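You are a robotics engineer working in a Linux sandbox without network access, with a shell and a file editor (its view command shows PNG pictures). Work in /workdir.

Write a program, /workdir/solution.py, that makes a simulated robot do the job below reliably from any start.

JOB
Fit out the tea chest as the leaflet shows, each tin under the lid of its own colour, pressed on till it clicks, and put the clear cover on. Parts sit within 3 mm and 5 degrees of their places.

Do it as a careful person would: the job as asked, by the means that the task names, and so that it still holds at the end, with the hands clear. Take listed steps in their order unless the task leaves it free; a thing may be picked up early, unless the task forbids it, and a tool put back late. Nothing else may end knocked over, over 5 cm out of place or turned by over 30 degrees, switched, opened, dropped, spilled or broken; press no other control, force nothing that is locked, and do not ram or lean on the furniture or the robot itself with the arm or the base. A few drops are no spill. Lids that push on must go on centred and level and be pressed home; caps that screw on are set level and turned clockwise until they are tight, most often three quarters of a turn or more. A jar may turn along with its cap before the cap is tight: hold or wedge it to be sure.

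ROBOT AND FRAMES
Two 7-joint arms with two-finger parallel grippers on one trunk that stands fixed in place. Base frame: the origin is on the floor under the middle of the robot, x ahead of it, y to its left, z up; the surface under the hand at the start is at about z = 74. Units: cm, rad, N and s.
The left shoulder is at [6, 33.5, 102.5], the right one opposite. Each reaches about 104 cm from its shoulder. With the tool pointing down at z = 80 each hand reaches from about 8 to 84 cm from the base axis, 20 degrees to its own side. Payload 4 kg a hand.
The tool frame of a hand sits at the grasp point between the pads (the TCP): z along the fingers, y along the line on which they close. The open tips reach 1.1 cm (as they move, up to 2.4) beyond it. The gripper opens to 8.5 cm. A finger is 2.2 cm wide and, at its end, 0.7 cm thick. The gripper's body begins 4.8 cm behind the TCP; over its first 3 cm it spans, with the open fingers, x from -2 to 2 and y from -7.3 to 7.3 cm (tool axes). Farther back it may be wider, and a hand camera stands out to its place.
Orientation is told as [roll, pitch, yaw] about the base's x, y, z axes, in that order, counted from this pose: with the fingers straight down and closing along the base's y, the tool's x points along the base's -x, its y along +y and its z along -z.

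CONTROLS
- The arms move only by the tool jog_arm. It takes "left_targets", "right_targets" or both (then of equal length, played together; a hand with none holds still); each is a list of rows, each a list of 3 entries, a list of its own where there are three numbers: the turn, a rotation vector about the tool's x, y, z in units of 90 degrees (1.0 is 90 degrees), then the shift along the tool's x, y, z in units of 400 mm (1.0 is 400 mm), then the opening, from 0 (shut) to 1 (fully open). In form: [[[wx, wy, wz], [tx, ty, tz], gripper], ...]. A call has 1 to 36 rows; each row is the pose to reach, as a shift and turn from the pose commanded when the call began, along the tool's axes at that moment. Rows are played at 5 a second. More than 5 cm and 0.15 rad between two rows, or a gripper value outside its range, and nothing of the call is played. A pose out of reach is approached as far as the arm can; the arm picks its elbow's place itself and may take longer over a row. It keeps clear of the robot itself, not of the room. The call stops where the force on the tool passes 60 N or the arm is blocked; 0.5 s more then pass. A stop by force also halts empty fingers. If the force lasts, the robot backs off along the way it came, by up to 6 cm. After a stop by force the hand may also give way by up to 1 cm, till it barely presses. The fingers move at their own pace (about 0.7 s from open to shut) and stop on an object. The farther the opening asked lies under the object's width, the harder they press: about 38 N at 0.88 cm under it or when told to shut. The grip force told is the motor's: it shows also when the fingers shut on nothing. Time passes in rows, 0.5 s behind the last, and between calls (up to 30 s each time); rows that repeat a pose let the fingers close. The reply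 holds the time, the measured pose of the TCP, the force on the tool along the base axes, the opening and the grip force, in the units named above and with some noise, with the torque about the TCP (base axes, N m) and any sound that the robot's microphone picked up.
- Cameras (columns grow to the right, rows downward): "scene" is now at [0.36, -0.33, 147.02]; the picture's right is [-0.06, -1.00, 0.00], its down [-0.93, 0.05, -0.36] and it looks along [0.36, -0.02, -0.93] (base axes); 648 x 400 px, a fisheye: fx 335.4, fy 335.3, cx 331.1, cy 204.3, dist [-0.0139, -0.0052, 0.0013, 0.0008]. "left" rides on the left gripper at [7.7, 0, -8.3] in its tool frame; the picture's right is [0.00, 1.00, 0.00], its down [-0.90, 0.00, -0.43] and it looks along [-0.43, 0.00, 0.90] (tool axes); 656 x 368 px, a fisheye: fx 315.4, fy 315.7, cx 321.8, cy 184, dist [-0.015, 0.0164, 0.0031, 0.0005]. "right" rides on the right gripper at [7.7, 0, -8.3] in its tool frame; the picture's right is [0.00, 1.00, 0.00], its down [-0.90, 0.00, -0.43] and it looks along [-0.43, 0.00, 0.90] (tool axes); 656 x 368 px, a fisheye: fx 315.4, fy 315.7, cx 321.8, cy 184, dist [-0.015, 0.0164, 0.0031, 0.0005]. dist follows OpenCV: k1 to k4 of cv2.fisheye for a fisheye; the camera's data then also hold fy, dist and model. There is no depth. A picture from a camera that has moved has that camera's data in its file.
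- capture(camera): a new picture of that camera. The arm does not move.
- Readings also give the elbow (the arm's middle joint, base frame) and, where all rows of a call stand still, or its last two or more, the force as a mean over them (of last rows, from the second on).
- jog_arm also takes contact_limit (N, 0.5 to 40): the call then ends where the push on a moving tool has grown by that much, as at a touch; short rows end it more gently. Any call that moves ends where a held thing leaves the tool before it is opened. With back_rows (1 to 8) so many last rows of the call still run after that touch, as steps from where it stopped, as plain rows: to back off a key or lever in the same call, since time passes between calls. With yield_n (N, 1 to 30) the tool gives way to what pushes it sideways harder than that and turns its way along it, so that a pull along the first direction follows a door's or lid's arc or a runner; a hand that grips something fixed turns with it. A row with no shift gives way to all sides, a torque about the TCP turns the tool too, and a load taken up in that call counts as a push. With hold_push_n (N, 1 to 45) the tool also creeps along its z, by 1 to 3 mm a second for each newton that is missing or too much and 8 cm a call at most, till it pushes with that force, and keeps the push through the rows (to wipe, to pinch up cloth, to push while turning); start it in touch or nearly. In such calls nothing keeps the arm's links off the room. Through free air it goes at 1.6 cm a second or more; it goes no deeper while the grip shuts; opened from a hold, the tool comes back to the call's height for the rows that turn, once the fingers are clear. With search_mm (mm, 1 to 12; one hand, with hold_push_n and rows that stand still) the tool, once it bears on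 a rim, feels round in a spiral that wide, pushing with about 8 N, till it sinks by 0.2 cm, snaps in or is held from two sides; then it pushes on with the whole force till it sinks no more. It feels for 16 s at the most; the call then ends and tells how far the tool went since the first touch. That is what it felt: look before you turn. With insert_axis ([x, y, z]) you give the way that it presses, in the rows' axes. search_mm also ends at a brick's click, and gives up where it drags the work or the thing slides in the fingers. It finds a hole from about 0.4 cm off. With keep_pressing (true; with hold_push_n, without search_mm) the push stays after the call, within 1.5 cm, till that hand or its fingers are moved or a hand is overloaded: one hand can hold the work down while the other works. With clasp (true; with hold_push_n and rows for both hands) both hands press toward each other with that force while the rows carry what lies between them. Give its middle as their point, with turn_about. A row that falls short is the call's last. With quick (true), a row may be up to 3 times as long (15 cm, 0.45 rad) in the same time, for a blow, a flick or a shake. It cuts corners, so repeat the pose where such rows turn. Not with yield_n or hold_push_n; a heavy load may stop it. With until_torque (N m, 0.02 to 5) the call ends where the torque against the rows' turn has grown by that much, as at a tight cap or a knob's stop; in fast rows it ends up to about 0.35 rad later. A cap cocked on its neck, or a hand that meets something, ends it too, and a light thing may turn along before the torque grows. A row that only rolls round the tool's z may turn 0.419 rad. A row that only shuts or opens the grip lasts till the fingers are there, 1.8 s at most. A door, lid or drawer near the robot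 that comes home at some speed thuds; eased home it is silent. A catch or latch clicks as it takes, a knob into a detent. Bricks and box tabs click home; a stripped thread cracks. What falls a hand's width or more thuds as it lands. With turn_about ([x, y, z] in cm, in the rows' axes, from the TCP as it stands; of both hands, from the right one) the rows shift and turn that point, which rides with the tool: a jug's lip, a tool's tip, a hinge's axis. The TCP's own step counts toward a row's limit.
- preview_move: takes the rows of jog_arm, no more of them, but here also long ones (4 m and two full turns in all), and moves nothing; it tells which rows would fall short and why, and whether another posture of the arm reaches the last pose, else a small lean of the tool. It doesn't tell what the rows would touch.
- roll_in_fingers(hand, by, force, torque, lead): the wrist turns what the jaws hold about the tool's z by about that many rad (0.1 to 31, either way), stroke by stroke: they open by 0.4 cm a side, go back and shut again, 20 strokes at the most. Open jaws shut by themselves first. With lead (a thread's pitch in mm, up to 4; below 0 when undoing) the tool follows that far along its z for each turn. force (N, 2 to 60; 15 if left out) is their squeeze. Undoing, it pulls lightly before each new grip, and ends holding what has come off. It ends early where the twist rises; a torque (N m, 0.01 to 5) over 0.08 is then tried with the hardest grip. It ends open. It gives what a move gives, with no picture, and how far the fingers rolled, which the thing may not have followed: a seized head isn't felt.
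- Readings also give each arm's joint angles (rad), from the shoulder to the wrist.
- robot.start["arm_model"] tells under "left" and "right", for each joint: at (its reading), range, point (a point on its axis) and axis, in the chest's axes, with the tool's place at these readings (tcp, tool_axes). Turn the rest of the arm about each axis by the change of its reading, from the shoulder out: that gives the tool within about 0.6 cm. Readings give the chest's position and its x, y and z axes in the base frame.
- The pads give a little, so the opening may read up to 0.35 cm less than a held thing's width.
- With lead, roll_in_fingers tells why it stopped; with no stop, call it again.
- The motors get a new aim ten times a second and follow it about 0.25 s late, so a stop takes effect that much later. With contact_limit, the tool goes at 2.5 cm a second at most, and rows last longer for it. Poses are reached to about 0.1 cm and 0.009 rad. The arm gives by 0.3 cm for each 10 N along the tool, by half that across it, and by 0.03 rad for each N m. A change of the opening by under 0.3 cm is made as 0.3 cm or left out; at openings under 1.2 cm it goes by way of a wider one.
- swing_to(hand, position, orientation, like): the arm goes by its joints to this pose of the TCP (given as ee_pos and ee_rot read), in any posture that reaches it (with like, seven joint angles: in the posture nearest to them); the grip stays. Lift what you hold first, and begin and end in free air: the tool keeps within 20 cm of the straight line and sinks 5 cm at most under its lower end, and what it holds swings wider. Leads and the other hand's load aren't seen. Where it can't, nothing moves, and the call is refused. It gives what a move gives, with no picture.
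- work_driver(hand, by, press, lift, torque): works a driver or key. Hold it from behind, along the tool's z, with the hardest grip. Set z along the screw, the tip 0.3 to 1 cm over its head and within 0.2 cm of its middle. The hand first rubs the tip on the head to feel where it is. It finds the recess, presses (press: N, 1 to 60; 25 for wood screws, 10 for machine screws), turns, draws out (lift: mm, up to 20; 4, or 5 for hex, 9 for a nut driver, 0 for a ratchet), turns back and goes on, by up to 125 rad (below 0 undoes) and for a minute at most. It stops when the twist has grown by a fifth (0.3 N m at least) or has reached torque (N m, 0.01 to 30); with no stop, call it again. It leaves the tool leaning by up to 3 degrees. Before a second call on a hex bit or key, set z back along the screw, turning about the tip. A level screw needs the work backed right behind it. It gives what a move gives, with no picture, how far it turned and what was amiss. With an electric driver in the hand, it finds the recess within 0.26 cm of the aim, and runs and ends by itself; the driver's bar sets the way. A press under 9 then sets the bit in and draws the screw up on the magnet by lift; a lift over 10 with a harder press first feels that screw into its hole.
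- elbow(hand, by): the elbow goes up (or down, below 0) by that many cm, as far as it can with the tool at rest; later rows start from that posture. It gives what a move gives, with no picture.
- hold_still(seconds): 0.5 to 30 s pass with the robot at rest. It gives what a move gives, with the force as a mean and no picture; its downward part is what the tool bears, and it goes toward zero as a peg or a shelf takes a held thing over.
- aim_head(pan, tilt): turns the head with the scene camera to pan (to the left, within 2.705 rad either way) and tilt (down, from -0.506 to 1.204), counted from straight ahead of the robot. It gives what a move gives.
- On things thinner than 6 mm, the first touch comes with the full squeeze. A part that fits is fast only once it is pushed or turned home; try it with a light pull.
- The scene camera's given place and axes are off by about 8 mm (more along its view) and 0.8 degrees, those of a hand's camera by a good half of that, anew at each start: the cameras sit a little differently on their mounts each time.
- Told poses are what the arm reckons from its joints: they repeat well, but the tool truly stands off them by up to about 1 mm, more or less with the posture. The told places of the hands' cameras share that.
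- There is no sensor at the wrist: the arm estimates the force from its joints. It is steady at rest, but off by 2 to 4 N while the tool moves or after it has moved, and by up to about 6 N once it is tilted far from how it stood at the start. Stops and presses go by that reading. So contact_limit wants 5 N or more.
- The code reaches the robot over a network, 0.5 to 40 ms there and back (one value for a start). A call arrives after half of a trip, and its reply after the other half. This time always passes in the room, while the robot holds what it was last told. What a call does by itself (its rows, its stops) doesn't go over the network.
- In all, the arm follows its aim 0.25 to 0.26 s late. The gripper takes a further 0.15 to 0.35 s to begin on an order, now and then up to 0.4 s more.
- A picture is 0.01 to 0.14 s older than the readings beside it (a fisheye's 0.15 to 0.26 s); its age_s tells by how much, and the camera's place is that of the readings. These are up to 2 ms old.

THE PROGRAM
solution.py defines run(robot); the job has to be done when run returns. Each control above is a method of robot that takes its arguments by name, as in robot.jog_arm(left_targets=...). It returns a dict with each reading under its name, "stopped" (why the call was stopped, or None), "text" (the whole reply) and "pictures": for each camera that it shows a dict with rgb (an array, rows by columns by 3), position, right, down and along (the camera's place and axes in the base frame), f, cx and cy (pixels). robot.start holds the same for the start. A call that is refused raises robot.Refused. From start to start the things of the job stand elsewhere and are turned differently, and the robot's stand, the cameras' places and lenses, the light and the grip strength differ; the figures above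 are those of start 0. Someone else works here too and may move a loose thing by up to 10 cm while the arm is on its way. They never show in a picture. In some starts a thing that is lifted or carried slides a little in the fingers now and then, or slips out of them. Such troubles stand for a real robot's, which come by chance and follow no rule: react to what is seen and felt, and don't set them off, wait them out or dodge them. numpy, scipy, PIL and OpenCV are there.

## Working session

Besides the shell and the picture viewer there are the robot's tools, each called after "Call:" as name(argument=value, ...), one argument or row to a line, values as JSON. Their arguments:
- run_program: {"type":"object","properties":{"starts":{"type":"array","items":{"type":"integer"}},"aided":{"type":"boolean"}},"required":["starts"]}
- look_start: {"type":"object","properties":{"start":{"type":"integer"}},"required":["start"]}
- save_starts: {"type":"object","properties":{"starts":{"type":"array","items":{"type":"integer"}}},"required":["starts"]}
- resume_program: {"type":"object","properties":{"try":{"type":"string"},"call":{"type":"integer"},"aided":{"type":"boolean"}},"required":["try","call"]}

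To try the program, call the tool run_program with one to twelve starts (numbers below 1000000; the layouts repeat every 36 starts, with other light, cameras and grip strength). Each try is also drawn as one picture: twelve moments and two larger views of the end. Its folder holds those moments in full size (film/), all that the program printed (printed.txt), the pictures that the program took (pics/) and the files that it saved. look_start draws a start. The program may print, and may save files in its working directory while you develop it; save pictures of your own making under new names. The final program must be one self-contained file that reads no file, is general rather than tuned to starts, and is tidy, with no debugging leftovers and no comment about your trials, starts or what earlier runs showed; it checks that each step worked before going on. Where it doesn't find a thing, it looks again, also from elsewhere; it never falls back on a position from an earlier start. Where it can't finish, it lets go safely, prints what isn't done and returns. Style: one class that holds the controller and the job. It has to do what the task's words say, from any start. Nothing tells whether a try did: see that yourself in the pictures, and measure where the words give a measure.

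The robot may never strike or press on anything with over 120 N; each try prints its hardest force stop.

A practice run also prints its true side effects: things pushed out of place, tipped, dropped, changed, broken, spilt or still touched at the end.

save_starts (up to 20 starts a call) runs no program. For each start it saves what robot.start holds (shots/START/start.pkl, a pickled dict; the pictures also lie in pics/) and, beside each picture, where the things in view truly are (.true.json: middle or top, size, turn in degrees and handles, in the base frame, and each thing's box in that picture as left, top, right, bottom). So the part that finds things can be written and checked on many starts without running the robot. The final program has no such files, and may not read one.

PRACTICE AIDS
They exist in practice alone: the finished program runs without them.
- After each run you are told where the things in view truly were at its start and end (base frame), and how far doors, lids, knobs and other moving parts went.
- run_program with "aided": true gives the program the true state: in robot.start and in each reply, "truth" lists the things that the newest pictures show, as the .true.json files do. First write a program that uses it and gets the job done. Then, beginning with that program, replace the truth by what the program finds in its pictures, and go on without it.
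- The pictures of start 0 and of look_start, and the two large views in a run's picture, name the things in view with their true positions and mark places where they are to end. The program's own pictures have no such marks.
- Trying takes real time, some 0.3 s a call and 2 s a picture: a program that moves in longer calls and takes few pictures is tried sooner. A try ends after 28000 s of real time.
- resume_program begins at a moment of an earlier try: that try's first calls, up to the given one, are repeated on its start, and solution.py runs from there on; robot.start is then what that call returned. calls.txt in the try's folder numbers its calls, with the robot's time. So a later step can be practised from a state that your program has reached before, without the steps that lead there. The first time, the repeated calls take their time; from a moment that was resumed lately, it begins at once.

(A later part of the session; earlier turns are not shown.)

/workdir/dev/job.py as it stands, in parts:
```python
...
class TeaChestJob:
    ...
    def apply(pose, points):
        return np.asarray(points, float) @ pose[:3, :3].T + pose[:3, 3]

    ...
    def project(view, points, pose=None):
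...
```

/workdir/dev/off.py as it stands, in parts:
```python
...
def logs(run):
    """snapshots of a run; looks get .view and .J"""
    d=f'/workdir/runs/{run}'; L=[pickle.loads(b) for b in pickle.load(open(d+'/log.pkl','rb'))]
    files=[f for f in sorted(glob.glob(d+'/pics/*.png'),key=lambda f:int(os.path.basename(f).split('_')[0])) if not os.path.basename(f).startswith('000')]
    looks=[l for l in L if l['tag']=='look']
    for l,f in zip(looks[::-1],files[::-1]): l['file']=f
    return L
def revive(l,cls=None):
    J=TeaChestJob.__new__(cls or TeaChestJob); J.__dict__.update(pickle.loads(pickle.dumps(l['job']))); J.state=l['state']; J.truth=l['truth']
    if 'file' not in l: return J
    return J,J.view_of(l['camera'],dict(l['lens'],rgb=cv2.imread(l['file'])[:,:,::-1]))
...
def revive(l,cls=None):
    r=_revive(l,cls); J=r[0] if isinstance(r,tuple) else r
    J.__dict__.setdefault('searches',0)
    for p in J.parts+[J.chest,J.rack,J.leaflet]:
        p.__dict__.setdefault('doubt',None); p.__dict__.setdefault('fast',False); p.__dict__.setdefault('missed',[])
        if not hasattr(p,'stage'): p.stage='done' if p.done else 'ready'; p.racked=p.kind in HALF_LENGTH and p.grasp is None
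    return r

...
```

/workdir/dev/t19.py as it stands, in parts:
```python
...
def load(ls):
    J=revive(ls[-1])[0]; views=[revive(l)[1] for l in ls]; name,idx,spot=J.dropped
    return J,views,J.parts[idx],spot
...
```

Call:
run_program(
  starts=[73,158,159,123,126,58,59,78,79,80],
  aided=true,
)

```text
start 73: the program ran to its end; ended at 637 s after 362 calls; force stops 0; side effects: none; picture: runs/034_start73/film.png
truly, at the start (base frame, cm): tea chest middle [45.4, -7.0, 76.1], turned 16.0 degrees; short divider middle [71.4, 27.2, 77.5], turned -91.0 degrees; short divider middle [74.4, 27.1, 77.5], turned -91.0 degrees; short divider middle [77.4, 27.1, 77.5], turned -91.0 degrees; long divider middle [80.4, 27.0, 77.5], turned -91.0 degrees; red tea tin middle [62.9, 19.8, 76.6], turned 146.0 degrees; green tea tin middle [36.4, 13.1, 76.6], turned -74.0 degrees; yellow tea tin middle [47.6, 21.4, 76.6], turned 11.0 degrees; blue tea tin middle [46.3, 37.4, 76.6], turned -65.0 degrees; white tea tin middle [60.8, 37.8, 76.6], turned 45.0 degrees; purple tea tin middle [77.3, 5.8, 76.6], turned -143.0 degrees; tea scoop middle [71.7, -5.6, 75.1], turned 114.0 degrees; clear chest cover middle [83.3, -39.7, 77.0], turned -110.0 degrees; red tin lid middle [60.7, -46.4, 74.6], turned 47.0 degrees; green tin lid middle [62.5, -35.9, 74.6], turned -64.0 degrees; yellow tin lid middle [54.8, -26.4, 74.6], turned -87.0 degrees
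truly, at the end (base frame, cm): tea chest middle [45.4, -7.0, 76.1], turned 16.0 degrees; short divider middle [40.1, -8.5, 76.4], turned 106.0 degrees; short divider middle [46.4, -6.7, 76.4], turned -74.0 degrees; short divider middle [52.6, -5.0, 76.4], turned -74.0 degrees; long divider middle [43.8, -7.5, 76.4], turned 16.0 degrees; red tea tin middle [36.2, -6.3, 77.3], turned 100.0 degrees; green tea tin middle [42.3, -4.4, 77.3], turned -95.0 degrees; yellow tea tin middle [48.4, -2.7, 77.3], turned -16.0 degrees; blue tea tin middle [38.0, -12.6, 77.3], turned -123.0 degrees; white tea tin middle [44.2, -10.8, 77.3], turned -18.0 degrees; purple tea tin middle [50.4, -8.8, 77.3], turned -172.0 degrees; tea scoop middle [55.3, -4.1, 75.8], turned 16.0 degrees; clear chest cover middle [45.5, -7.0, 79.8], turned 16.0 degrees; red tin lid middle [36.2, -6.3, 79.6], turned 98.0 degrees; green tin lid middle [42.3, -4.4, 79.6], turned -19.0 degrees; yellow tin lid middle [48.4, -2.7, 79.6], turned -58.0 degrees
The tea chest is fitted out.
calls 362 cpu 62 robot time 636.9

start 158: the program ran to its end; ended at 671 s after 384 calls; force stops 0; side effects: none; picture: runs/034_start158/film.png
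truly, at the start (base frame, cm): tea chest middle [44.7, -1.8, 76.1], turned -180.0 degrees; short divider middle [66.0, 22.0, 77.5], turned -90.0 degrees; short divider middle [69.0, 22.0, 77.5], turned -90.0 degrees; short divider middle [72.0, 22.0, 77.5], turned -90.0 degrees; long divider middle [75.0, 22.0, 77.5], turned -90.0 degrees; red tea tin middle [29.3, 17.9, 76.6], turned 60.0 degrees; green tea tin middle [65.6, 2.6, 76.6], turned -105.0 degrees; yellow tea tin middle [84.1, 23.9, 76.6], turned -13.0 degrees; blue tea tin middle [59.1, 39.2, 76.6], turned 20.0 degrees; white tea tin middle [51.7, 13.8, 76.6], turned 12.0 degrees; purple tea tin middle [67.4, 37.7, 76.6], turned 95.0 degrees; tea scoop middle [68.7, -10.3, 75.1], turned -153.0 degrees; clear chest cover middle [70.9, -44.1, 77.0], turned -91.0 degrees; red tin lid middle [46.4, -48.0, 74.6], turned 54.0 degrees; green tin lid middle [57.0, -52.2, 74.6], turned -83.0 degrees; yellow tin lid middle [50.9, -26.1, 74.6], turned -34.0 degrees
truly, at the end (base frame, cm): tea chest middle [44.7, -1.8, 76.1], turned -180.0 degrees; short divider middle [50.3, -1.8, 76.4], turned -90.0 degrees; short divider middle [43.8, -1.8, 76.4], turned -90.0 degrees; short divider middle [37.3, -1.9, 76.4], turned -90.0 degrees; long divider middle [46.6, -1.8, 76.4], turned -179.0 degrees; red tea tin middle [53.6, -5.0, 77.3], turned 43.0 degrees; green tea tin middle [47.1, -5.0, 77.3], turned -121.0 degrees; yellow tea tin middle [40.6, -4.9, 77.3], turned -51.0 degrees; blue tea tin middle [53.6, 1.6, 77.3], turned -27.0 degrees; white tea tin middle [47.2, 1.4, 77.3], turned -1.0 degrees; purple tea tin middle [40.5, 1.4, 77.3], turned 54.0 degrees; tea scoop middle [34.5, -1.7, 75.8], turned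 -180.0 degrees; clear chest cover middle [44.7, -1.7, 79.8], turned 0.0 degrees; red tin lid middle [53.6, -5.0, 79.6], turned 99.0 degrees; green tin lid middle [47.1, -5.0, 79.6], turned -36.0 degrees; yellow tin lid middle [40.6, -4.9, 79.6], turned -11.0 degrees
The tea chest is fitted out.
calls 384 cpu 71 robot time 670.7

start 159: the program ran to its end; ended at 675 s after 380 calls; force stops 0; side effects: none; picture: runs/034_start159/film.png
truly, at the start (base frame, cm): tea chest middle [57.2, 0.5, 76.1], turned -90.0 degrees; short divider middle [66.7, 31.8, 77.5], turned -87.0 degrees; short divider middle [69.7, 32.0, 77.5], turned -87.0 degrees; short divider middle [72.7, 32.2, 77.5], turned -87.0 degrees; long divider middle [75.7, 32.4, 77.5], turned -87.0 degrees; red tea tin middle [51.7, 44.8, 76.6], turned -28.0 degrees; green tea tin middle [47.9, 31.6, 76.6], turned 13.0 degrees; yellow tea tin middle [75.0, 49.2, 76.6], turned -130.0 degrees; blue tea tin middle [35.2, 23.6, 76.6], turned 4.0 degrees; white tea tin middle [48.6, 20.3, 76.6], turned -111.0 degrees; purple tea tin middle [58.4, 32.8, 76.6], turned 42.0 degrees; tea scoop middle [61.4, 20.5, 75.1], turned -70.0 degrees; clear chest cover middle [78.6, -37.5, 77.0], turned 122.0 degrees; red tin lid middle [50.7, -44.1, 74.6], turned 44.0 degrees; green tin lid middle [54.7, -34.6, 74.6], turned 100.0 degrees; yellow tin lid middle [72.5, -13.2, 74.6], turned -106.0 degrees
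truly, at the end (base frame, cm): tea chest middle [57.2, 0.5, 76.1], turned -90.0 degrees; short divider middle [57.3, 6.0, 76.4], turned 180.0 degrees; short divider middle [57.3, -0.5, 76.4], turned 180.0 degrees; short divider middle [57.3, -7.0, 76.4], turned 180.0 degrees; long divider middle [57.3, 2.3, 76.4], turned -90.0 degrees; red tea tin middle [60.6, 9.3, 77.3], turned -73.0 degrees; green tea tin middle [60.6, 2.9, 77.3], turned -18.0 degrees; yellow tea tin middle [60.5, -3.7, 77.3], turned -171.0 degrees; blue tea tin middle [53.9, 9.4, 77.3], turned -11.0 degrees; white tea tin middle [54.0, 3.0, 77.3], turned -120.0 degrees; purple tea tin middle [54.1, -3.7, 77.3], turned 9.0 degrees; tea scoop middle [57.1, -9.7, 75.8], turned -90.0 degrees; clear chest cover middle [57.2, 0.5, 79.8], turned 90.0 degrees; red tin lid middle [60.6, 9.3, 79.6], turned 90.0 degrees; green tin lid middle [60.6, 2.9, 79.6], turned 129.0 degrees; yellow tin lid middle [60.5, -3.7, 79.6], turned -124.0 degrees
The tea chest is fitted out.
calls 380 cpu 63 robot time 675.0

start 123: the program ran to its end; ended at 756 s after 422 calls; force stops 0; side effects: none; picture: runs/034_start123/film.png
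truly, at the start (base frame, cm): tea chest middle [57.2, 0.5, 76.1], turned -90.0 degrees; short divider middle [66.7, 31.8, 77.5], turned -87.0 degrees; short divider middle [69.7, 32.0, 77.5], turned -87.0 degrees; short divider middle [72.7, 32.2, 77.5], turned -87.0 degrees; long divider middle [75.7, 32.3, 77.5], turned -87.0 degrees; red tea tin middle [51.7, 44.8, 76.6], turned -28.0 degrees; green tea tin middle [47.9, 31.6, 76.6], turned 13.0 degrees; yellow tea tin middle [75.0, 49.2, 76.6], turned -130.0 degrees; blue tea tin middle [35.2, 23.5, 76.6], turned 4.0 degrees; white tea tin middle [48.6, 20.3, 76.6], turned -111.0 degrees; purple tea tin middle [58.4, 32.8, 76.6], turned 42.0 degrees; tea scoop middle [61.4, 20.5, 75.1], turned -70.0 degrees; clear chest cover middle [78.6, -37.6, 77.0], turned 122.0 degrees; red tin lid middle [50.7, -44.2, 74.6], turned 44.0 degrees; green tin lid middle [54.7, -34.7, 74.6], turned 100.0 degrees; yellow tin lid middle [72.5, -13.3, 74.6], turned -106.0 degrees
truly, at the end (base frame, cm): tea chest middle [57.2, 0.5, 76.1], turned -90.0 degrees; short divider middle [57.3, 6.1, 76.4], turned 180.0 degrees; short divider middle [57.3, -0.4, 76.4], turned 180.0 degrees; short divider middle [57.3, -6.9, 76.4], turned 180.0 degrees; long divider middle [57.2, 2.4, 76.4], turned -90.0 degrees; red tea tin middle [60.4, 9.5, 77.3], turned -61.0 degrees; green tea tin middle [60.6, 2.8, 77.3], turned -9.0 degrees; yellow tea tin middle [60.6, -3.7, 77.3], turned -171.0 degrees; blue tea tin middle [53.9, 9.3, 77.3], turned -10.0 degrees; white tea tin middle [54.0, 2.9, 77.3], turned -120.0 degrees; purple tea tin middle [54.0, -3.7, 77.3], turned 8.0 degrees; tea scoop middle [57.0, -9.6, 75.8], turned -90.0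 degrees; clear chest cover middle [57.2, 0.4, 79.8], turned 90.0 degrees; red tin lid middle [60.4, 9.5, 79.6], turned 89.0 degrees; green tin lid middle [60.6, 2.8, 79.6], turned 138.0 degrees; yellow tin lid middle [60.6, -3.7, 79.6], turned -122.0 degrees
The tea chest is fitted out.
calls 422 cpu 69 robot time 755.6

start 126: the program ran to its end; ended at 693 s after 393 calls; force stops 0; side effects: none; picture: runs/034_start126/film.png
truly, at the start (base frame, cm): tea chest middle [57.5, 2.0, 76.1], turned -90.0 degrees; short divider middle [59.7, 33.4, 77.5], turned -84.0 degrees; short divider middle [62.7, 33.7, 77.5], turned -84.0 degrees; short divider middle [65.7, 34.0, 77.5], turned -84.0 degrees; long divider middle [68.7, 34.4, 77.5], turned -84.0 degrees; red tea tin middle [33.3, 42.1, 76.6], turned -41.0 degrees; green tea tin middle [40.6, 2.7, 76.6], turned -29.0 degrees; yellow tea tin middle [29.4, 14.1, 76.6], turned 61.0 degrees; blue tea tin middle [41.1, 24.6, 76.6], turned 51.0 degrees; white tea tin middle [54.0, 21.0, 76.6], turned 14.0 degrees; purple tea tin middle [51.7, 37.4, 76.6], turned -90.0 degrees; tea scoop middle [70.3, 3.8, 75.1], turned -165.0 degrees; clear chest cover middle [73.1, -42.4, 77.0], turned -174.0 degrees; red tin lid middle [51.8, -26.7, 74.6], turned -64.0 degrees; green tin lid middle [44.0, -47.9, 74.6], turned 145.0 degrees; yellow tin lid middle [57.6, -16.6, 74.6], turned 89.0 degrees
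truly, at the end (base frame, cm): tea chest middle [57.5, 2.0, 76.1], turned -90.0 degrees; short divider middle [57.5, 7.7, 76.4], turned 180.0 degrees; short divider middle [57.5, 1.2, 76.4], turned 180.0 degrees; short divider middle [57.5, -5.3, 76.4], turned 180.0 degrees; long divider middle [57.5, 4.0, 76.4], turned -90.0 degrees; red tea tin middle [60.7, 10.9, 77.3], turned -83.0 degrees; green tea tin middle [60.9, 4.4, 77.3], turned -12.0 degrees; yellow tea tin middle [60.8, -2.2, 77.3], turned 71.0 degrees; blue tea tin middle [54.4, 10.9, 77.3], turned 43.0 degrees; white tea tin middle [54.2, 4.4, 77.3], turned -5.0 degrees; purple tea tin middle [54.4, -2.2, 77.3], turned -123.0 degrees; tea scoop middle [57.5, -8.2, 75.8], turned -90.0 degrees; clear chest cover middle [57.6, 2.1, 79.8], turned -90.0 degrees; red tin lid middle [60.7, 10.9, 79.6], turned -30.0 degrees; green tin lid middle [60.9, 4.4, 79.6], turned -165.0 degrees; yellow tin lid middle [60.8, -2.2, 79.6], turned 69.0 degrees
The tea chest is fitted out.
calls 393 cpu 63 robot time 692.5

start 58: the program ran to its end; ended at 690 s after 401 calls; force stops 0; side effects: none; picture: runs/034_start58/film.png
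truly, at the start (base frame, cm): tea chest middle [57.5, 7.0, 76.1], turned -90.0 degrees; short divider middle [65.3, 38.1, 77.5], turned -92.0 degrees; short divider middle [68.3, 38.0, 77.5], turned -92.0 degrees; short divider middle [71.3, 37.9, 77.5], turned -92.0 degrees; long divider middle [74.3, 37.8, 77.5], turned -92.0 degrees; red tea tin middle [65.9, 26.0, 76.6], turned 81.0 degrees; green tea tin middle [48.1, 34.4, 76.6], turned -113.0 degrees; yellow tea tin middle [82.7, 38.3, 76.6], turned 108.0 degrees; blue tea tin middle [43.3, 11.5, 76.6], turned 105.0 degrees; white tea tin middle [46.9, 57.0, 76.6], turned 177.0 degrees; purple tea tin middle [57.8, 39.2, 76.6], turned -66.0 degrees; tea scoop middle [71.7, 12.9, 75.1], turned -145.0 degrees; clear chest cover middle [78.7, -35.5, 77.0], turned 162.0 degrees; red tin lid middle [29.4, -24.0, 74.6], turned 28.0 degrees; green tin lid middle [65.0, -12.5, 74.6], turned 129.0 degrees; yellow tin lid middle [54.0, -12.8, 74.6], turned 123.0 degrees
truly, at the end (base frame, cm): tea chest middle [57.5, 7.0, 76.1], turned -90.0 degrees; short divider middle [57.5, 12.6, 76.4], turned -180.0 degrees; short divider middle [57.6, 6.1, 76.4], turned -180.0 degrees; short divider middle [57.6, -0.4, 76.4], turned -180.0 degrees; long divider middle [57.6, 8.9, 76.4], turned -90.0 degrees; red tea tin middle [60.8, 15.8, 77.3], turned 69.0 degrees; green tea tin middle [60.8, 9.5, 77.3], turned -134.0 degrees; yellow tea tin middle [60.9, 2.9, 77.3], turned 69.0 degrees; blue tea tin middle [54.3, 15.9, 77.3], turned 123.0 degrees; white tea tin middle [54.3, 9.4, 77.3], turned 127.0 degrees; purple tea tin middle [54.4, 2.8, 77.3], turned -102.0 degrees; tea scoop middle [57.4, -3.2, 75.8], turned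 -90.0 degrees; clear chest cover middle [57.5, 7.0, 79.8], turned -90.0 degrees; red tin lid middle [60.8, 15.8, 79.6], turned 74.0 degrees; green tin lid middle [60.8, 9.5, 79.6], turned 113.0 degrees; yellow tin lid middle [60.9, 2.9, 79.6], turned 121.0 degrees
The tea chest is fitted out.
calls 401 cpu 64 robot time 690.3

start 59: the program ran to its end; ended at 840 s after 435 calls; force stops 0; side effects: none; picture: runs/034_start59/film.png
truly, at the start (base frame, cm): tea chest middle [57.5, 2.0, 76.1], turned -90.0 degrees; short divider middle [56.9, 34.8, 77.5], turned -90.0 degrees; short divider middle [59.9, 34.8, 77.5], turned -90.0 degrees; short divider middle [62.9, 34.8, 77.5], turned -90.0 degrees; long divider middle [65.9, 34.8, 77.5], turned -90.0 degrees; red tea tin middle [70.7, 17.2, 76.6], turned -26.0 degrees; green tea tin middle [41.0, 26.6, 76.6], turned -69.0 degrees; yellow tea tin middle [50.5, 33.2, 76.6], turned -9.0 degrees; blue tea tin middle [56.4, 21.4, 76.6], turned -77.0 degrees; white tea tin middle [39.2, 36.2, 76.6], turned 136.0 degrees; purple tea tin middle [50.9, 47.8, 76.6], turned 142.0 degrees; tea scoop middle [72.8, 4.6, 75.1], turned 135.0 degrees; clear chest cover middle [83.8, -33.3, 77.0], turned 74.0 degrees; red tin lid middle [40.1, -6.3, 74.6], turned 104.0 degrees; green tin lid middle [39.8, -40.8, 74.6], turned 149.0 degrees; yellow tin lid middle [44.4, 3.2, 74.6], turned -166.0 degrees
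truly, at the end (base frame, cm): tea chest middle [57.5, 2.0, 76.1], turned -90.0 degrees; short divider middle [57.5, 7.6, 76.4], turned 180.0 degrees; short divider middle [57.4, 1.1, 76.4], turned -180.0 degrees; short divider middle [57.4, -5.4, 76.4], turned 180.0 degrees; long divider middle [57.4, 3.9, 76.4], turned -90.0 degrees; red tea tin middle [60.9, 10.9, 77.3], turned -34.0 degrees; green tea tin middle [60.8, 4.5, 77.3], turned -89.0 degrees; yellow tea tin middle [60.9, -2.3, 77.3], turned -37.0 degrees; blue tea tin middle [54.2, 11.0, 77.3], turned -86.0 degrees; white tea tin middle [54.3, 4.5, 77.3], turned 108.0 degrees; purple tea tin middle [54.2, -2.1, 77.3], turned 88.0 degrees; tea scoop middle [57.5, -8.1, 75.8], turned -90.0 degrees; clear chest cover middle [57.5, 2.0, 79.8], turned 90.0 degrees; red tin lid middle [60.9, 10.9, 79.7], turned 103.0 degrees; green tin lid middle [60.8, 4.5, 79.6], turned -158.0 degrees; yellow tin lid middle [60.9, -2.3, 79.6], turned 174.0 degrees
The tea chest is fitted out.
calls 435 cpu 113 robot time 840.5

start 78: the program ran to its end; ended at 772 s after 414 calls; force stops 0; side effects: none; picture: runs/034_start78/film.png
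truly, at the start (base frame, cm): tea chest middle [57.4, 2.1, 76.1], turned -86.0 degrees; short divider middle [66.2, 25.3, 77.5], turned -87.0 degrees; short divider middle [69.2, 25.5, 77.5], turned -87.0 degrees; short divider middle [72.2, 25.7, 77.5], turned -87.0 degrees; long divider middle [75.2, 25.8, 77.5], turned -87.0 degrees; red tea tin middle [72.4, -0.9, 76.6], turned 39.0 degrees; green tea tin middle [44.4, 44.4, 76.6], turned -113.0 degrees; yellow tea tin middle [66.7, 43.0, 76.6], turned -179.0 degrees; blue tea tin middle [38.2, 24.7, 76.6], turned 83.0 degrees; white tea tin middle [40.5, 15.5, 76.6], turned -103.0 degrees; purple tea tin middle [57.2, 27.9, 76.6], turned -75.0 degrees; tea scoop middle [83.3, 38.6, 75.1], turned 88.0 degrees; clear chest cover middle [78.9, -35.1, 77.0], turned -40.0 degrees; red tin lid middle [51.5, -46.4, 74.6], turned 28.0 degrees; green tin lid middle [29.8, -26.3, 74.6], turned -57.0 degrees; yellow tin lid middle [46.2, -22.3, 74.6], turned 178.0 degrees
truly, at the end (base frame, cm): tea chest middle [57.4, 2.1, 76.1], turned -86.0 degrees; short divider middle [57.0, 7.7, 76.4], turned -176.0 degrees; short divider middle [57.5, 1.3, 76.4], turned -176.0 degrees; short divider middle [57.9, -5.2, 76.4], turned -176.0 degrees; long divider middle [57.3, 4.1, 76.4], turned -86.0 degrees; red tea tin middle [60.0, 11.3, 77.3], turned 27.0 degrees; green tea tin middle [60.6, 4.7, 77.3], turned -160.0 degrees; yellow tea tin middle [60.8, -1.7, 77.3], turned 145.0 degrees; white tea tin middle [54.0, 4.4, 77.3], turned -104.0 degrees; purple tea tin middle [54.5, -2.2, 77.3], turned -97.0 degrees; tea scoop middle [58.0, -8.0, 75.8], turned -87.0 degrees; clear chest cover middle [57.5, 2.1, 79.8],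 turned 94.0 degrees; red tin lid middle [60.0, 11.3, 79.7], turned 83.0 degrees; green tin lid middle [60.6, 4.7, 79.6], turned -17.0 degrees; yellow tin lid middle [60.8, -1.7, 79.6], turned 171.0 degrees; blue tin lid middle [53.6, 10.7, 79.6], turned -51.0 degrees
The tea chest is fitted out.
calls 414 cpu 79 robot time 771.5

start 79: the program ran to its end; ended at 750 s after 420 calls; force stops 0; side effects: none; picture: runs/034_start79/film.png
truly, at the start (base frame, cm): tea chest middle [48.6, 3.4, 76.1], turned 174.0 degrees; short divider middle [63.2, 34.5, 77.5], turned -95.0 degrees; short divider middle [66.2, 34.2, 77.5], turned -95.0 degrees; short divider middle [69.2, 33.9, 77.5], turned -95.0 degrees; long divider middle [72.2, 33.6, 77.5], turned -95.0 degrees; red tea tin middle [47.4, 36.1, 76.6], turned -40.0 degrees; green tea tin middle [39.0, 20.0, 76.6], turned 119.0 degrees; yellow tea tin middle [88.5, 38.3, 76.6], turned 72.0 degrees; blue tea tin middle [38.1, 47.2, 76.6], turned -76.0 degrees; white tea tin middle [55.1, 26.9, 76.6], turned 96.0 degrees; purple tea tin middle [62.2, 51.2, 76.6], turned -115.0 degrees; tea scoop middle [70.1, 11.3, 75.1], turned -22.0 degrees; clear chest cover middle [81.0, -25.0, 77.0], turned 12.0 degrees; red tin lid middle [52.2, -30.1, 74.6], turned -83.0 degrees; green tin lid middle [61.3, -22.7, 74.6], turned 103.0 degrees; yellow tin lid middle [54.6, -40.9, 74.6], turned -173.0 degrees
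truly, at the end (base frame, cm): tea chest middle [48.6, 3.4, 76.1], turned 174.0 degrees; short divider middle [54.2, 2.8, 76.4], turned -96.0 degrees; short divider middle [47.7, 3.5, 76.4], turned -96.0 degrees; short divider middle [41.3, 4.2, 76.4], turned -96.0 degrees; long divider middle [50.5, 3.2, 76.4], turned 174.0 degrees; red tea tin middle [57.0, -0.7, 77.3], turned -79.0 degrees; green tea tin middle [50.6, -0.1, 77.3], turned 113.0 degrees; yellow tea tin middle [44.1, 0.6, 77.3], turned -38.0 degrees; blue tea tin middle [57.7, 5.7, 77.3], turned -126.0 degrees; white tea tin middle [51.4, 6.5, 77.3], turned 70.0 degrees; purple tea tin middle [44.9, 7.2, 77.3], turned -176.0 degrees; tea scoop middle [38.5, 4.6, 75.8], turned 174.0 degrees; clear chest cover middle [48.6, 3.4, 79.8], turned -6.0 degrees; red tin lid middle [57.0, -0.7, 79.6], turned -63.0 degrees; green tin lid middle [50.6, -0.1, 79.6], turned 136.0 degrees; yellow tin lid middle [44.1, 0.6, 79.6], turned -129.0 degrees
The tea chest is fitted out.
calls 420 cpu 68 robot time 749.5

start 80: the program ran to its end; ended at 647 s after 357 calls; force stops 0; side effects: none; picture: runs/034_start80/film.png
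truly, at the start (base frame, cm): tea chest middle [57.5, 2.0, 76.1], turned -90.0 degrees; short divider middle [62.2, 34.7, 77.5], turned -117.0 degrees; short divider middle [64.9, 33.4, 77.5], turned -117.0 degrees; short divider middle [67.6, 32.1, 77.5], turned -117.0 degrees; long divider middle [70.3, 30.7, 77.5], turned -117.0 degrees; red tea tin middle [43.7, 12.7, 76.6], turned 34.0 degrees; green tea tin middle [33.5, 13.5, 76.6], turned 46.0 degrees; yellow tea tin middle [81.7, 33.3, 76.6], turned 32.0 degrees; blue tea tin middle [46.0, 35.3, 76.6], turned 127.0 degrees; white tea tin middle [34.9, -1.4, 76.6], turned -129.0 degrees; purple tea tin middle [49.6, 49.0, 76.6], turned 8.0 degrees; tea scoop middle [72.4, 10.5, 75.1], turned -39.0 degrees; clear chest cover middle [76.5, -34.6, 77.0], turned -122.0 degrees; red tin lid middle [38.7, -42.3, 74.6], turned 94.0 degrees; green tin lid middle [47.9, -41.2, 74.6], turned 2.0 degrees; yellow tin lid middle [41.4, -24.0, 74.6], turned 14.0 degrees
truly, at the end (base frame, cm): tea chest middle [57.5, 2.0, 76.1], turned -90.0 degrees; short divider middle [57.5, 7.6, 76.4], turned 180.0 degrees; short divider middle [57.5, 1.1, 76.4], turned 180.0 degrees; short divider middle [57.5, -5.4, 76.4], turned 180.0 degrees; long divider middle [57.5, 3.9, 76.4], turned -90.0 degrees; red tea tin middle [60.9, 10.8, 77.3], turned 45.0 degrees; green tea tin middle [60.9, 4.3, 77.3], turned 57.0 degrees; yellow tea tin middle [60.9, -2.2, 77.3], turned -9.0 degrees; blue tea tin middle [54.3, 10.9, 77.3], turned 96.0 degrees; white tea tin middle [54.3, 4.4, 77.3], turned -146.0 degrees; purple tea tin middle [54.3, -2.2, 77.3], turned -49.0 degrees; tea scoop middle [57.4, -8.2, 75.8], turned -90.0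 degrees; clear chest cover middle [57.6, 2.0, 79.8], turned -90.0 degrees; red tin lid middle [60.9, 10.8, 79.6], turned 153.0 degrees; green tin lid middle [60.9, 4.3, 79.6], turned 44.0 degrees; yellow tin lid middle [60.9, -2.2, 79.6], turned 36.0 degrees
The tea chest is fitted out.
calls 357 cpu 62 robot time 646.9
```

```bash
cd /workdir; ls runs/034_start78; dev/sum.sh $(cd runs; ls -d 034_*)
```

```text
calls.txt
film
film.png
log.pkl
log.txt
pics
printed.txt
solution.py
#### 034_start123
  long@76 L6 PD1 .07; red lid@205 L6 .20/.12; blue lid@278 L6 .23/.16; white lid@311 L6 .29/.09; scoop@364 L6 PD1 .09; inspect@397 L4 .13/.12/.11/.14/.09/.12/.09
#### 034_start126
  red tin@91 L6 .22/.03; green tin@119 L5 .13; white tin@171 L6 .26/.07; blue lid@276 L6 .19/.11; inspect@367 L4 .02/.16/.09/.12/.08/.16/.08
#### 034_start158
   LOST cover call 359 at (69.95 -42.11 93.48 | 84.3 -0.1 179.9)
   FOUND cover call 367 tilt 0 (71.23 -44.62 74.00 | -86.8 0.0 -0.0) err[-0.07 -0.02  0.  ] 0.2deg
  yellow tin@124 L6 .09; purple tin@176 L6 .22/.02; inspect@343 L4 .05/.05/.12/.15/.17/.07/.06; cover@351 L9 .08
#### 034_start159
  white tin@155 L6 .21/.06; blue lid@260 L6 .18/.07; white lid@293 L5 .13; inspect@353 L4 .11/.13/.04/.09/.15/.14/.08
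#### 034_start58
  green tin@107 L6 .20/.09; blue tin@151 L6 .20/.07; purple tin@195 L6 .20/.04; white lid@304 L6 .17/.08; purple lid@336 L5 .07; inspect@375 L4 .08/.10/.10/.08/.07/.11/.10
#### 034_start59
   LOST long divider call 82 at (65.88 34.89 86.19 | 90.0 -0.5 179.6)
   LOST long divider call 90 at (63.29 25.49 90.31 | 90.0 0.3 180.0)
   FOUND long divider call 98 tilt 86 (64.16 33.06 76.87 | -86.2 0.4 85.8) err[-0.03  0.05 -0.11] -0.2deg truetilt 90
   FETCH left cost 6.2 w3.4 o5.8 g0.6 z[-0.05 -0.26 -0.97] pass 0.9
   FOUND long divider call 123 tilt 0 (31.12 13.96 74.00 | 59.9 -0.0 0.0) err[0.02 0.06 0.  ] -0.1deg
   LOST green lid call 264 at (39.87 -40.84 87.64 | -3.4 0.2 -180.0)
   FOUND green lid call 272 tilt 0 (39.12 -39.92 74.00 | 73.1 0.0 0.0) err[-0.08 -0.02  0.05]
  long@75 L14 PD1 .15; green lid@256 L9 .14; purple lid@354 L6 .20/.06; scoop@386 L7 .03; inspect@409 L4 .12/.13/.16/.12/.13/.06/.04
#### 034_start73
  yellow lid@228 L6 .20/.09; inspect@336 L4 .17/.08/.11/.14/.15/.12/.11
#### 034_start78
   LOST red tin call 99 at (64.13 6.69 92.48 | 47.9 -5.7 -179.7)
   FOUND red tin call 108 tilt 0 (68.61 4.90 74.00 | 49.6 0.0 -0.0) err[ 0.01 -0.    0.  ]
   MISSED cover call 394
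  red tin@90 L11 .19/.07; yellow lid@258 L6 .19/.11; scoop@351 L5 PD1 .05; inspect@379 L4 .11/.11/.10/.02/.13/.12/.05; cover@387 L6 .11
#### 034_start79
   MISSED purple tin call 204
  red tin@92 L6 .22/.14; yellow tin@136 L6 .20/.08; purple tin@197 L7 .09; red lid@224 L6 .19/.08; blue lid@297 L7 .21/.08; purple lid@353 L5 .15; inspect@394 L4 .10/.11/.02/.08/.13/.13/.04
#### 034_start80
  red tin@91 L5 .08; inspect@331 L4 .14/.16/.15/.09/.04/.08/.11
```

```bash
cd /workdir; grep -n "look" runs/034_start80/log.txt | head -14; ls runs/034_start80/pics | head -30 | tr '\n' ' '; ls runs | sed 's/_.*//' | uniq -c | tr '\n' ' '; ls pics
```

```text
7:  [7] look scene (head_views)
27:  [10] look right (survey)
29:  [12] look right (survey)
31:  [14] look right (survey)
33:  [16] look right (survey)
41:  [19] look left (survey)
43:  [21] look left (survey)
45:  [23] look left (survey)
47:  [25] look left (survey)
53:  [26] t60 look_at>travel 10  L [71.49  5.86 97.7 ] [0.307, 0.148, -1.382] F[1.1, -1.4, 1.0] w8.53 g0.0
54:  [27] look left (look_at)
59:  [29] look left (approach)
78:  [35] look left (line_up)
85:  [40] t86 look_at>travel 7  L [55.34 12.9  87.72] [0.004, 0.302, 3.137] F[0.6, -1.3, -1.3] w8.53 g0.0
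000_left.json 000_left.png 000_right.json 000_right.png 000_scene.json 000_scene.png 009_scene.json 009_scene.png 013_right.json 013_right.png 015_right.json 015_right.png 018_right.json 018_right.png 020_right.json 020_right.png 025_left.json 025_left.png 027_left.json 027_left.png 030_left.json 030_left.png 032_left.json 032_left.png 035_left.json 035_left.png 037_left.json 037_left.png 045_left.json 045_left.png       1 002       1 003       1 004       2 005       1 006       1 007      11 008       1 009       1 010       6 011       1 012       3 013       6 014       3 015       2 016       7 017       2 018       4 019       1 020       1 021       1 022       8 023       8 024      10 025       1 026       1 027       1 028      10 029       6 030      10 034 
```

View /workdir/runs/034_start80/film.png

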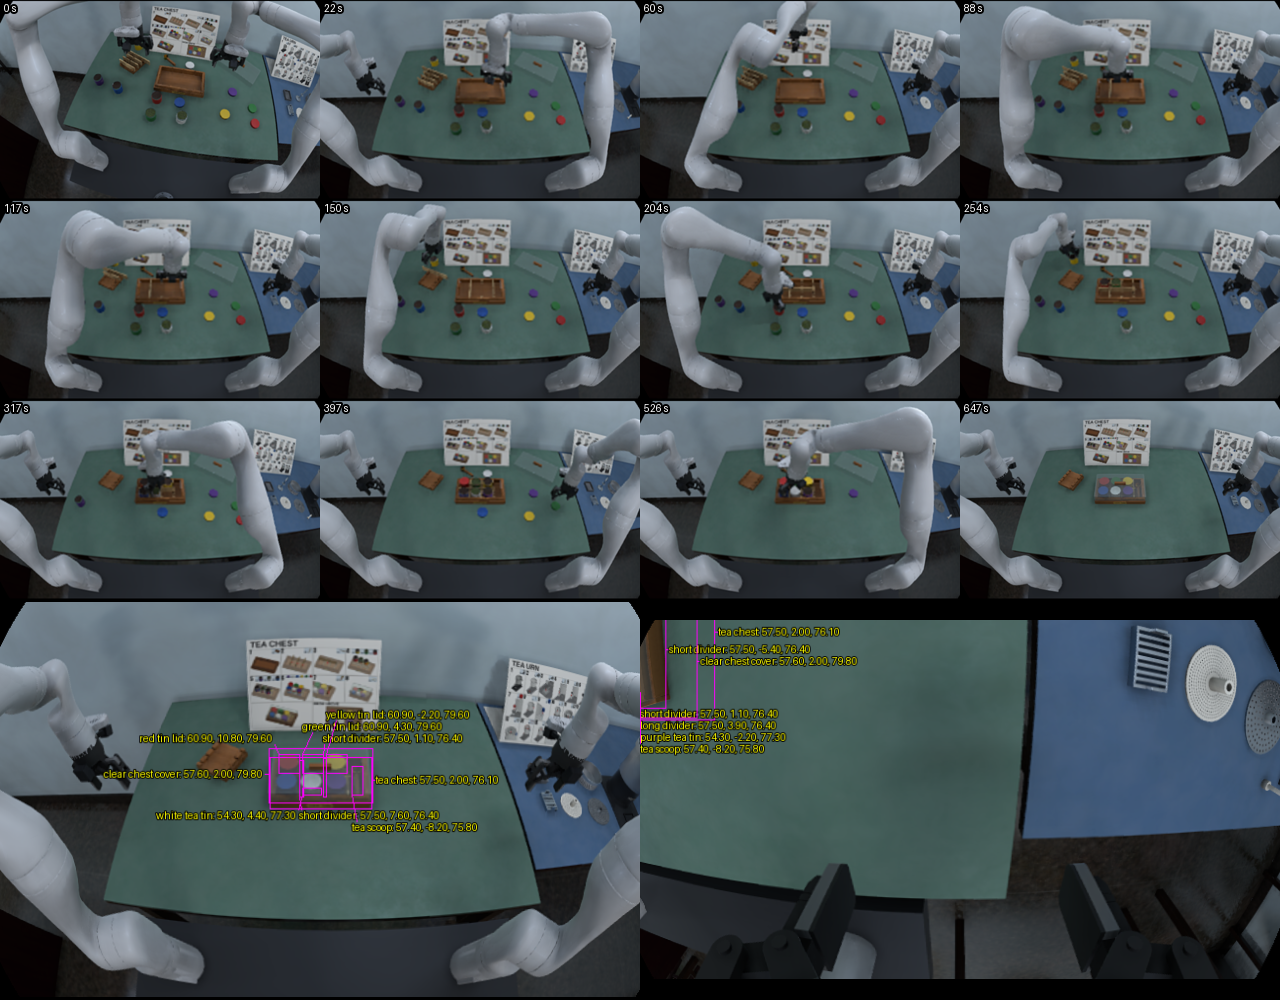

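```bash
cd /workdir; cat > dev/t45.py <<'E'
import sys; sys.path.insert(0,'/workdir/dev')
from off import *
ims=[]
for run in sys.argv[1:]:
    L=logs(run); looks=[l for l in L if l['tag']=='look']
    k=[i for i,l in enumerate(looks) if l['camera']=='left'][4]
    J,v=revive(looks[k]); J2=revive(looks[k+1])[0]
    u,w=np.meshgrid(np.linspace(-21,21,630),np.linspace(29.7,0,445))
    P=np.dstack([u,w*0.5,w*0.866])
    px=J.project(v,J.apply(J2.leaflet.pose,P.reshape(-1,3))).reshape(445,630,2).astype(np.float32)
    ims.append(cv2.remap(v.rgb,px[...,0],px[...,1],cv2.INTER_CUBIC).clip(0,255).astype(np.uint8)[...,::-1])
cv2.imwrite('/tmp/a.png',np.vstack([np.hstack(ims[i:i+2]) for i in range(0,len(ims),2)]))
E
python3 dev/t45.py 034_start80 034_start58 034_start158 034_start73
```

```text
(no output)
```

View /tmp/a.png

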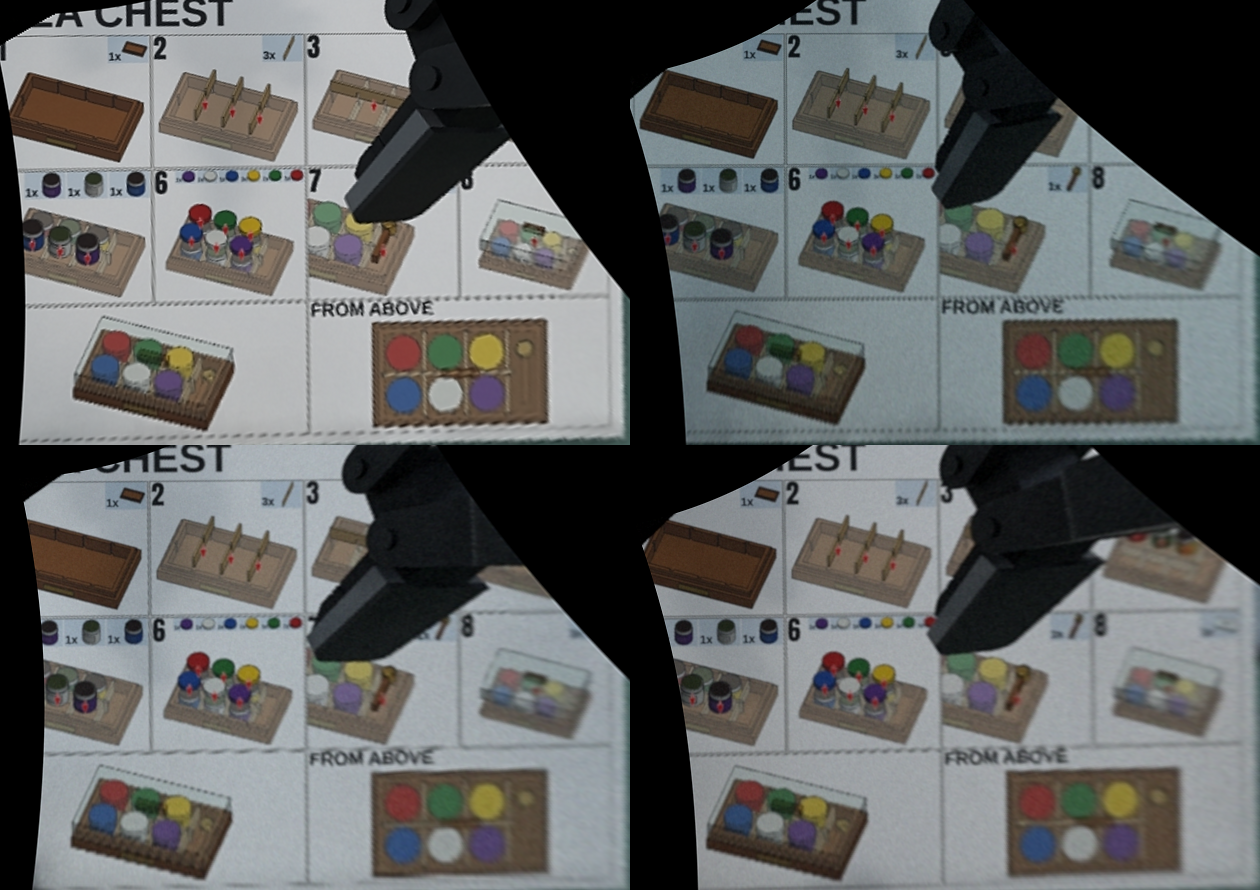

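```bash
cd /workdir; python3 - <<'E'
import json
T=json.load(open('/workdir/shots/0/pics/000_scene.true.json'))
T=T if isinstance(T,list) else T['things']
for t in T[:7]+T[-5:]: print(t)
E
ls start0 start0/pics
```

```text
{'name': 'tea chest', 'centre': [50.7, 1.6, 76.1], 'size': [27.3, 16.1, 4.2], 'yaw': -79.0, 'tilt': 0, 'foot_top_z': [74.0, 78.2], 'box': [252, 91, 371, 168]}
{'name': 'short divider', 'centre': [61.6, 26.9, 77.5], 'size': [13.1, 0.5, 3.4], 'yaw': -91.0, 'tilt': 0, 'foot_top_z': [75.8, 79.2], 'box': [195, 91, 243, 105]}
{'name': 'short divider', 'centre': [64.6, 26.8, 77.5], 'size': [13.1, 0.5, 3.4], 'yaw': -91.0, 'tilt': 0, 'foot_top_z': [75.8, 79.2], 'box': [197, 83, 243, 97]}
{'name': 'short divider', 'centre': [67.6, 26.8, 77.5], 'size': [13.1, 0.5, 3.4], 'yaw': -91.0, 'tilt': 0, 'foot_top_z': [75.8, 79.2], 'box': [199, 75, 245, 89]}
{'name': 'long divider', 'centre': [70.6, 26.7, 77.5], 'size': [20.6, 0.5, 3.4], 'yaw': -91.0, 'tilt': 0, 'foot_top_z': [75.8, 79.2], 'box': [188, 67, 259, 84]}
{'name': 'red tea tin', 'centre': [56.4, 53.4, 76.6], 'size': [5.2, 5.2, 5.2], 'yaw': -93.0, 'tilt': 0, 'foot_top_z': [74.0, 79.2], 'box': [124, 112, 148, 139]}
{'name': 'green tea tin', 'centre': [30.5, 16.1, 76.6], 'size': [5.2, 5.2, 5.2], 'yaw': 10.0, 'tilt': 0, 'foot_top_z': [74.0, 79.2], 'box': [236, 185, 263, 215]}
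{'name': 'tea scoop', 'centre': [69.8, 6.8, 75.1], 'size': [2.9, 10.0, 2.2], 'yaw': -161.0, 'tilt': 0, 'foot_top_z': [74.0, 76.2], 'box': [274, 66, 309, 84]}
{'name': 'clear chest cover', 'centre': [79.7, -35.8, 77.0], 'size': [26.9, 15.7, 6.0], 'yaw': 78.0, 'tilt': 0, 'foot_top_z': [74.0, 80.0], 'box': [382, 24, 472, 78]}
{'name': 'red tin lid', 'centre': [45.9, -39.9, 74.6], 'size': [5.5, 5.5, 1.3], 'yaw': -133.0, 'tilt': 0, 'foot_top_z': [74.0, 75.3], 'box': [456, 130, 477, 150]}
{'name': 'green tin lid', 'centre': [62.5, -49.6, 74.6], 'size': [5.5, 5.5, 1.3], 'yaw': 58.0, 'tilt': 0, 'foot_top_z': [74.0, 75.3], 'box': [470, 85, 489, 103]}
{'name': 'yellow tin lid', 'centre': [41.2, -23.0, 74.6], 'size': [5.5, 5.5, 1.3], 'yaw': 61.0, 'tilt': 0, 'foot_top_z': [74.0, 75.3], 'box': [398, 144, 421, 167]}
start0:
pics

start0/pics:
000_left.json
000_left.png
000_right.json
000_right.png
000_scene.json
000_scene.png
```

View /workdir/start0/pics/000_scene.png

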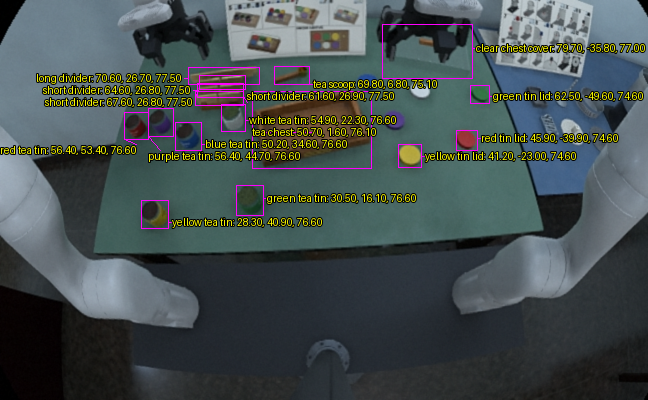

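```bash
cd /workdir; ls runs/002*/ runs/002*/pics runs/003*/pics | head -60 | tr '\n' ' '; python3 - <<'E'
import cv2,glob,numpy as np
fs=[f for f in sorted(glob.glob('/workdir/runs/00[23]*/pics/*.png')) if '000_' not in f]
ims=[cv2.putText(cv2.resize(cv2.imread(f),(328,184)),f.split('runs/')[1].replace('_start','s').replace('/pics',''),(2,12),0,0.45,(0,255,255)) for f in fs][:24]
while len(ims)%4: ims.append(ims[0]*0)
cv2.imwrite('/tmp/a.png',np.vstack([np.hstack(ims[i:i+4]) for i in range(0,len(ims),4)]))
E
```

```text
runs/002_start1/: pics  runs/002_start1/pics: 000_left.json 000_left.png 000_right.json 000_right.png 000_scene.json 000_scene.png  runs/003_start0/pics: 000_left.json 000_left.png 000_right.json 000_right.png 000_scene.json 000_scene.png 003_right.json 003_right.png 005_right.json 005_right.png 008_right.json 008_right.png 010_right.json 010_right.png 012_right.json 012_right.png 016_right.json 016_right.png 018_right.json 018_right.png 020_right.json 020_right.png 023_right.json 023_right.png 025_right.json 025_right.png 027_left.json 027_left.png 030_left.json 030_left.png 032_left.json 032_left.png 
```

View /tmp/a.png

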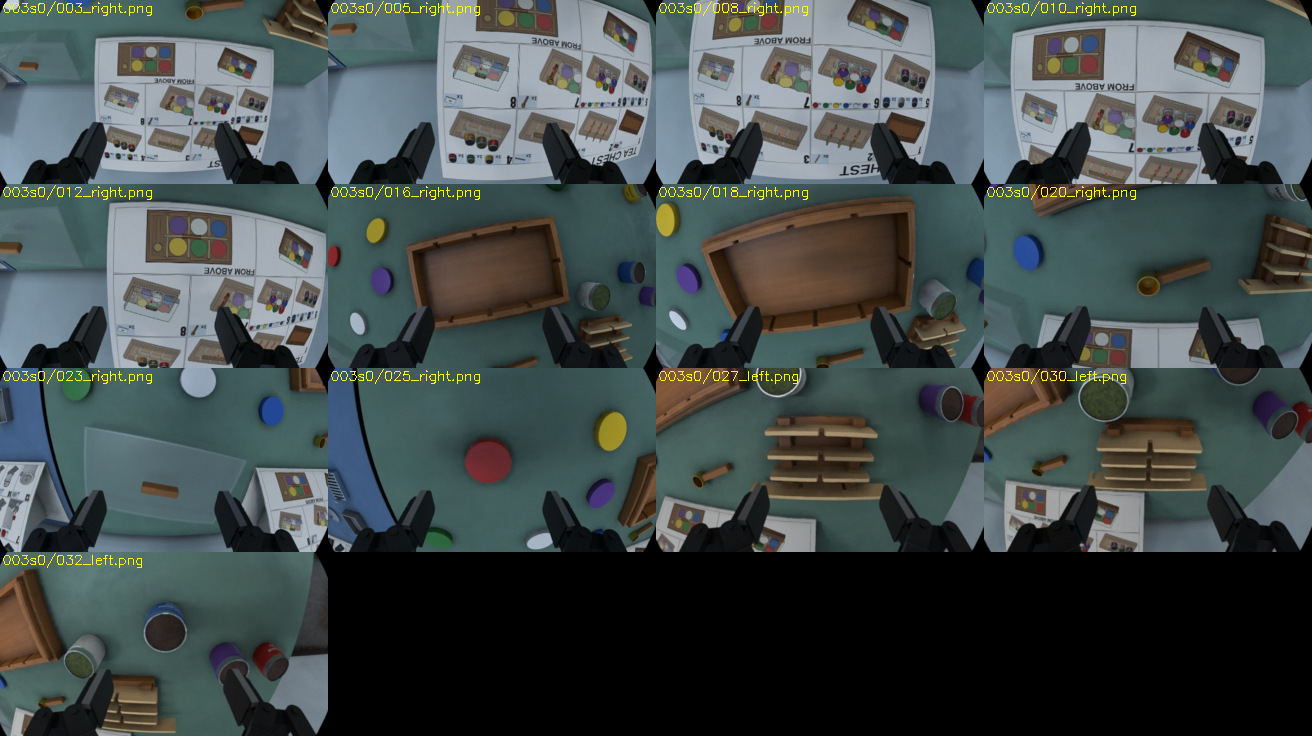

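```bash
cd /workdir; python3 - <<'E'
import cv2,numpy as np
a=cv2.imread('runs/003_start0/pics/005_right.png')[210:330,225:385][::-1,::-1]
b=cv2.imread('runs/003_start0/pics/008_right.png')[90:210,290:560][::-1,::-1]
cv2.imwrite('/tmp/a.png',cv2.resize(np.hstack([a,b]),None,fx=3,fy=3,interpolation=cv2.INTER_CUBIC))
E
```

```text
(no output)
```

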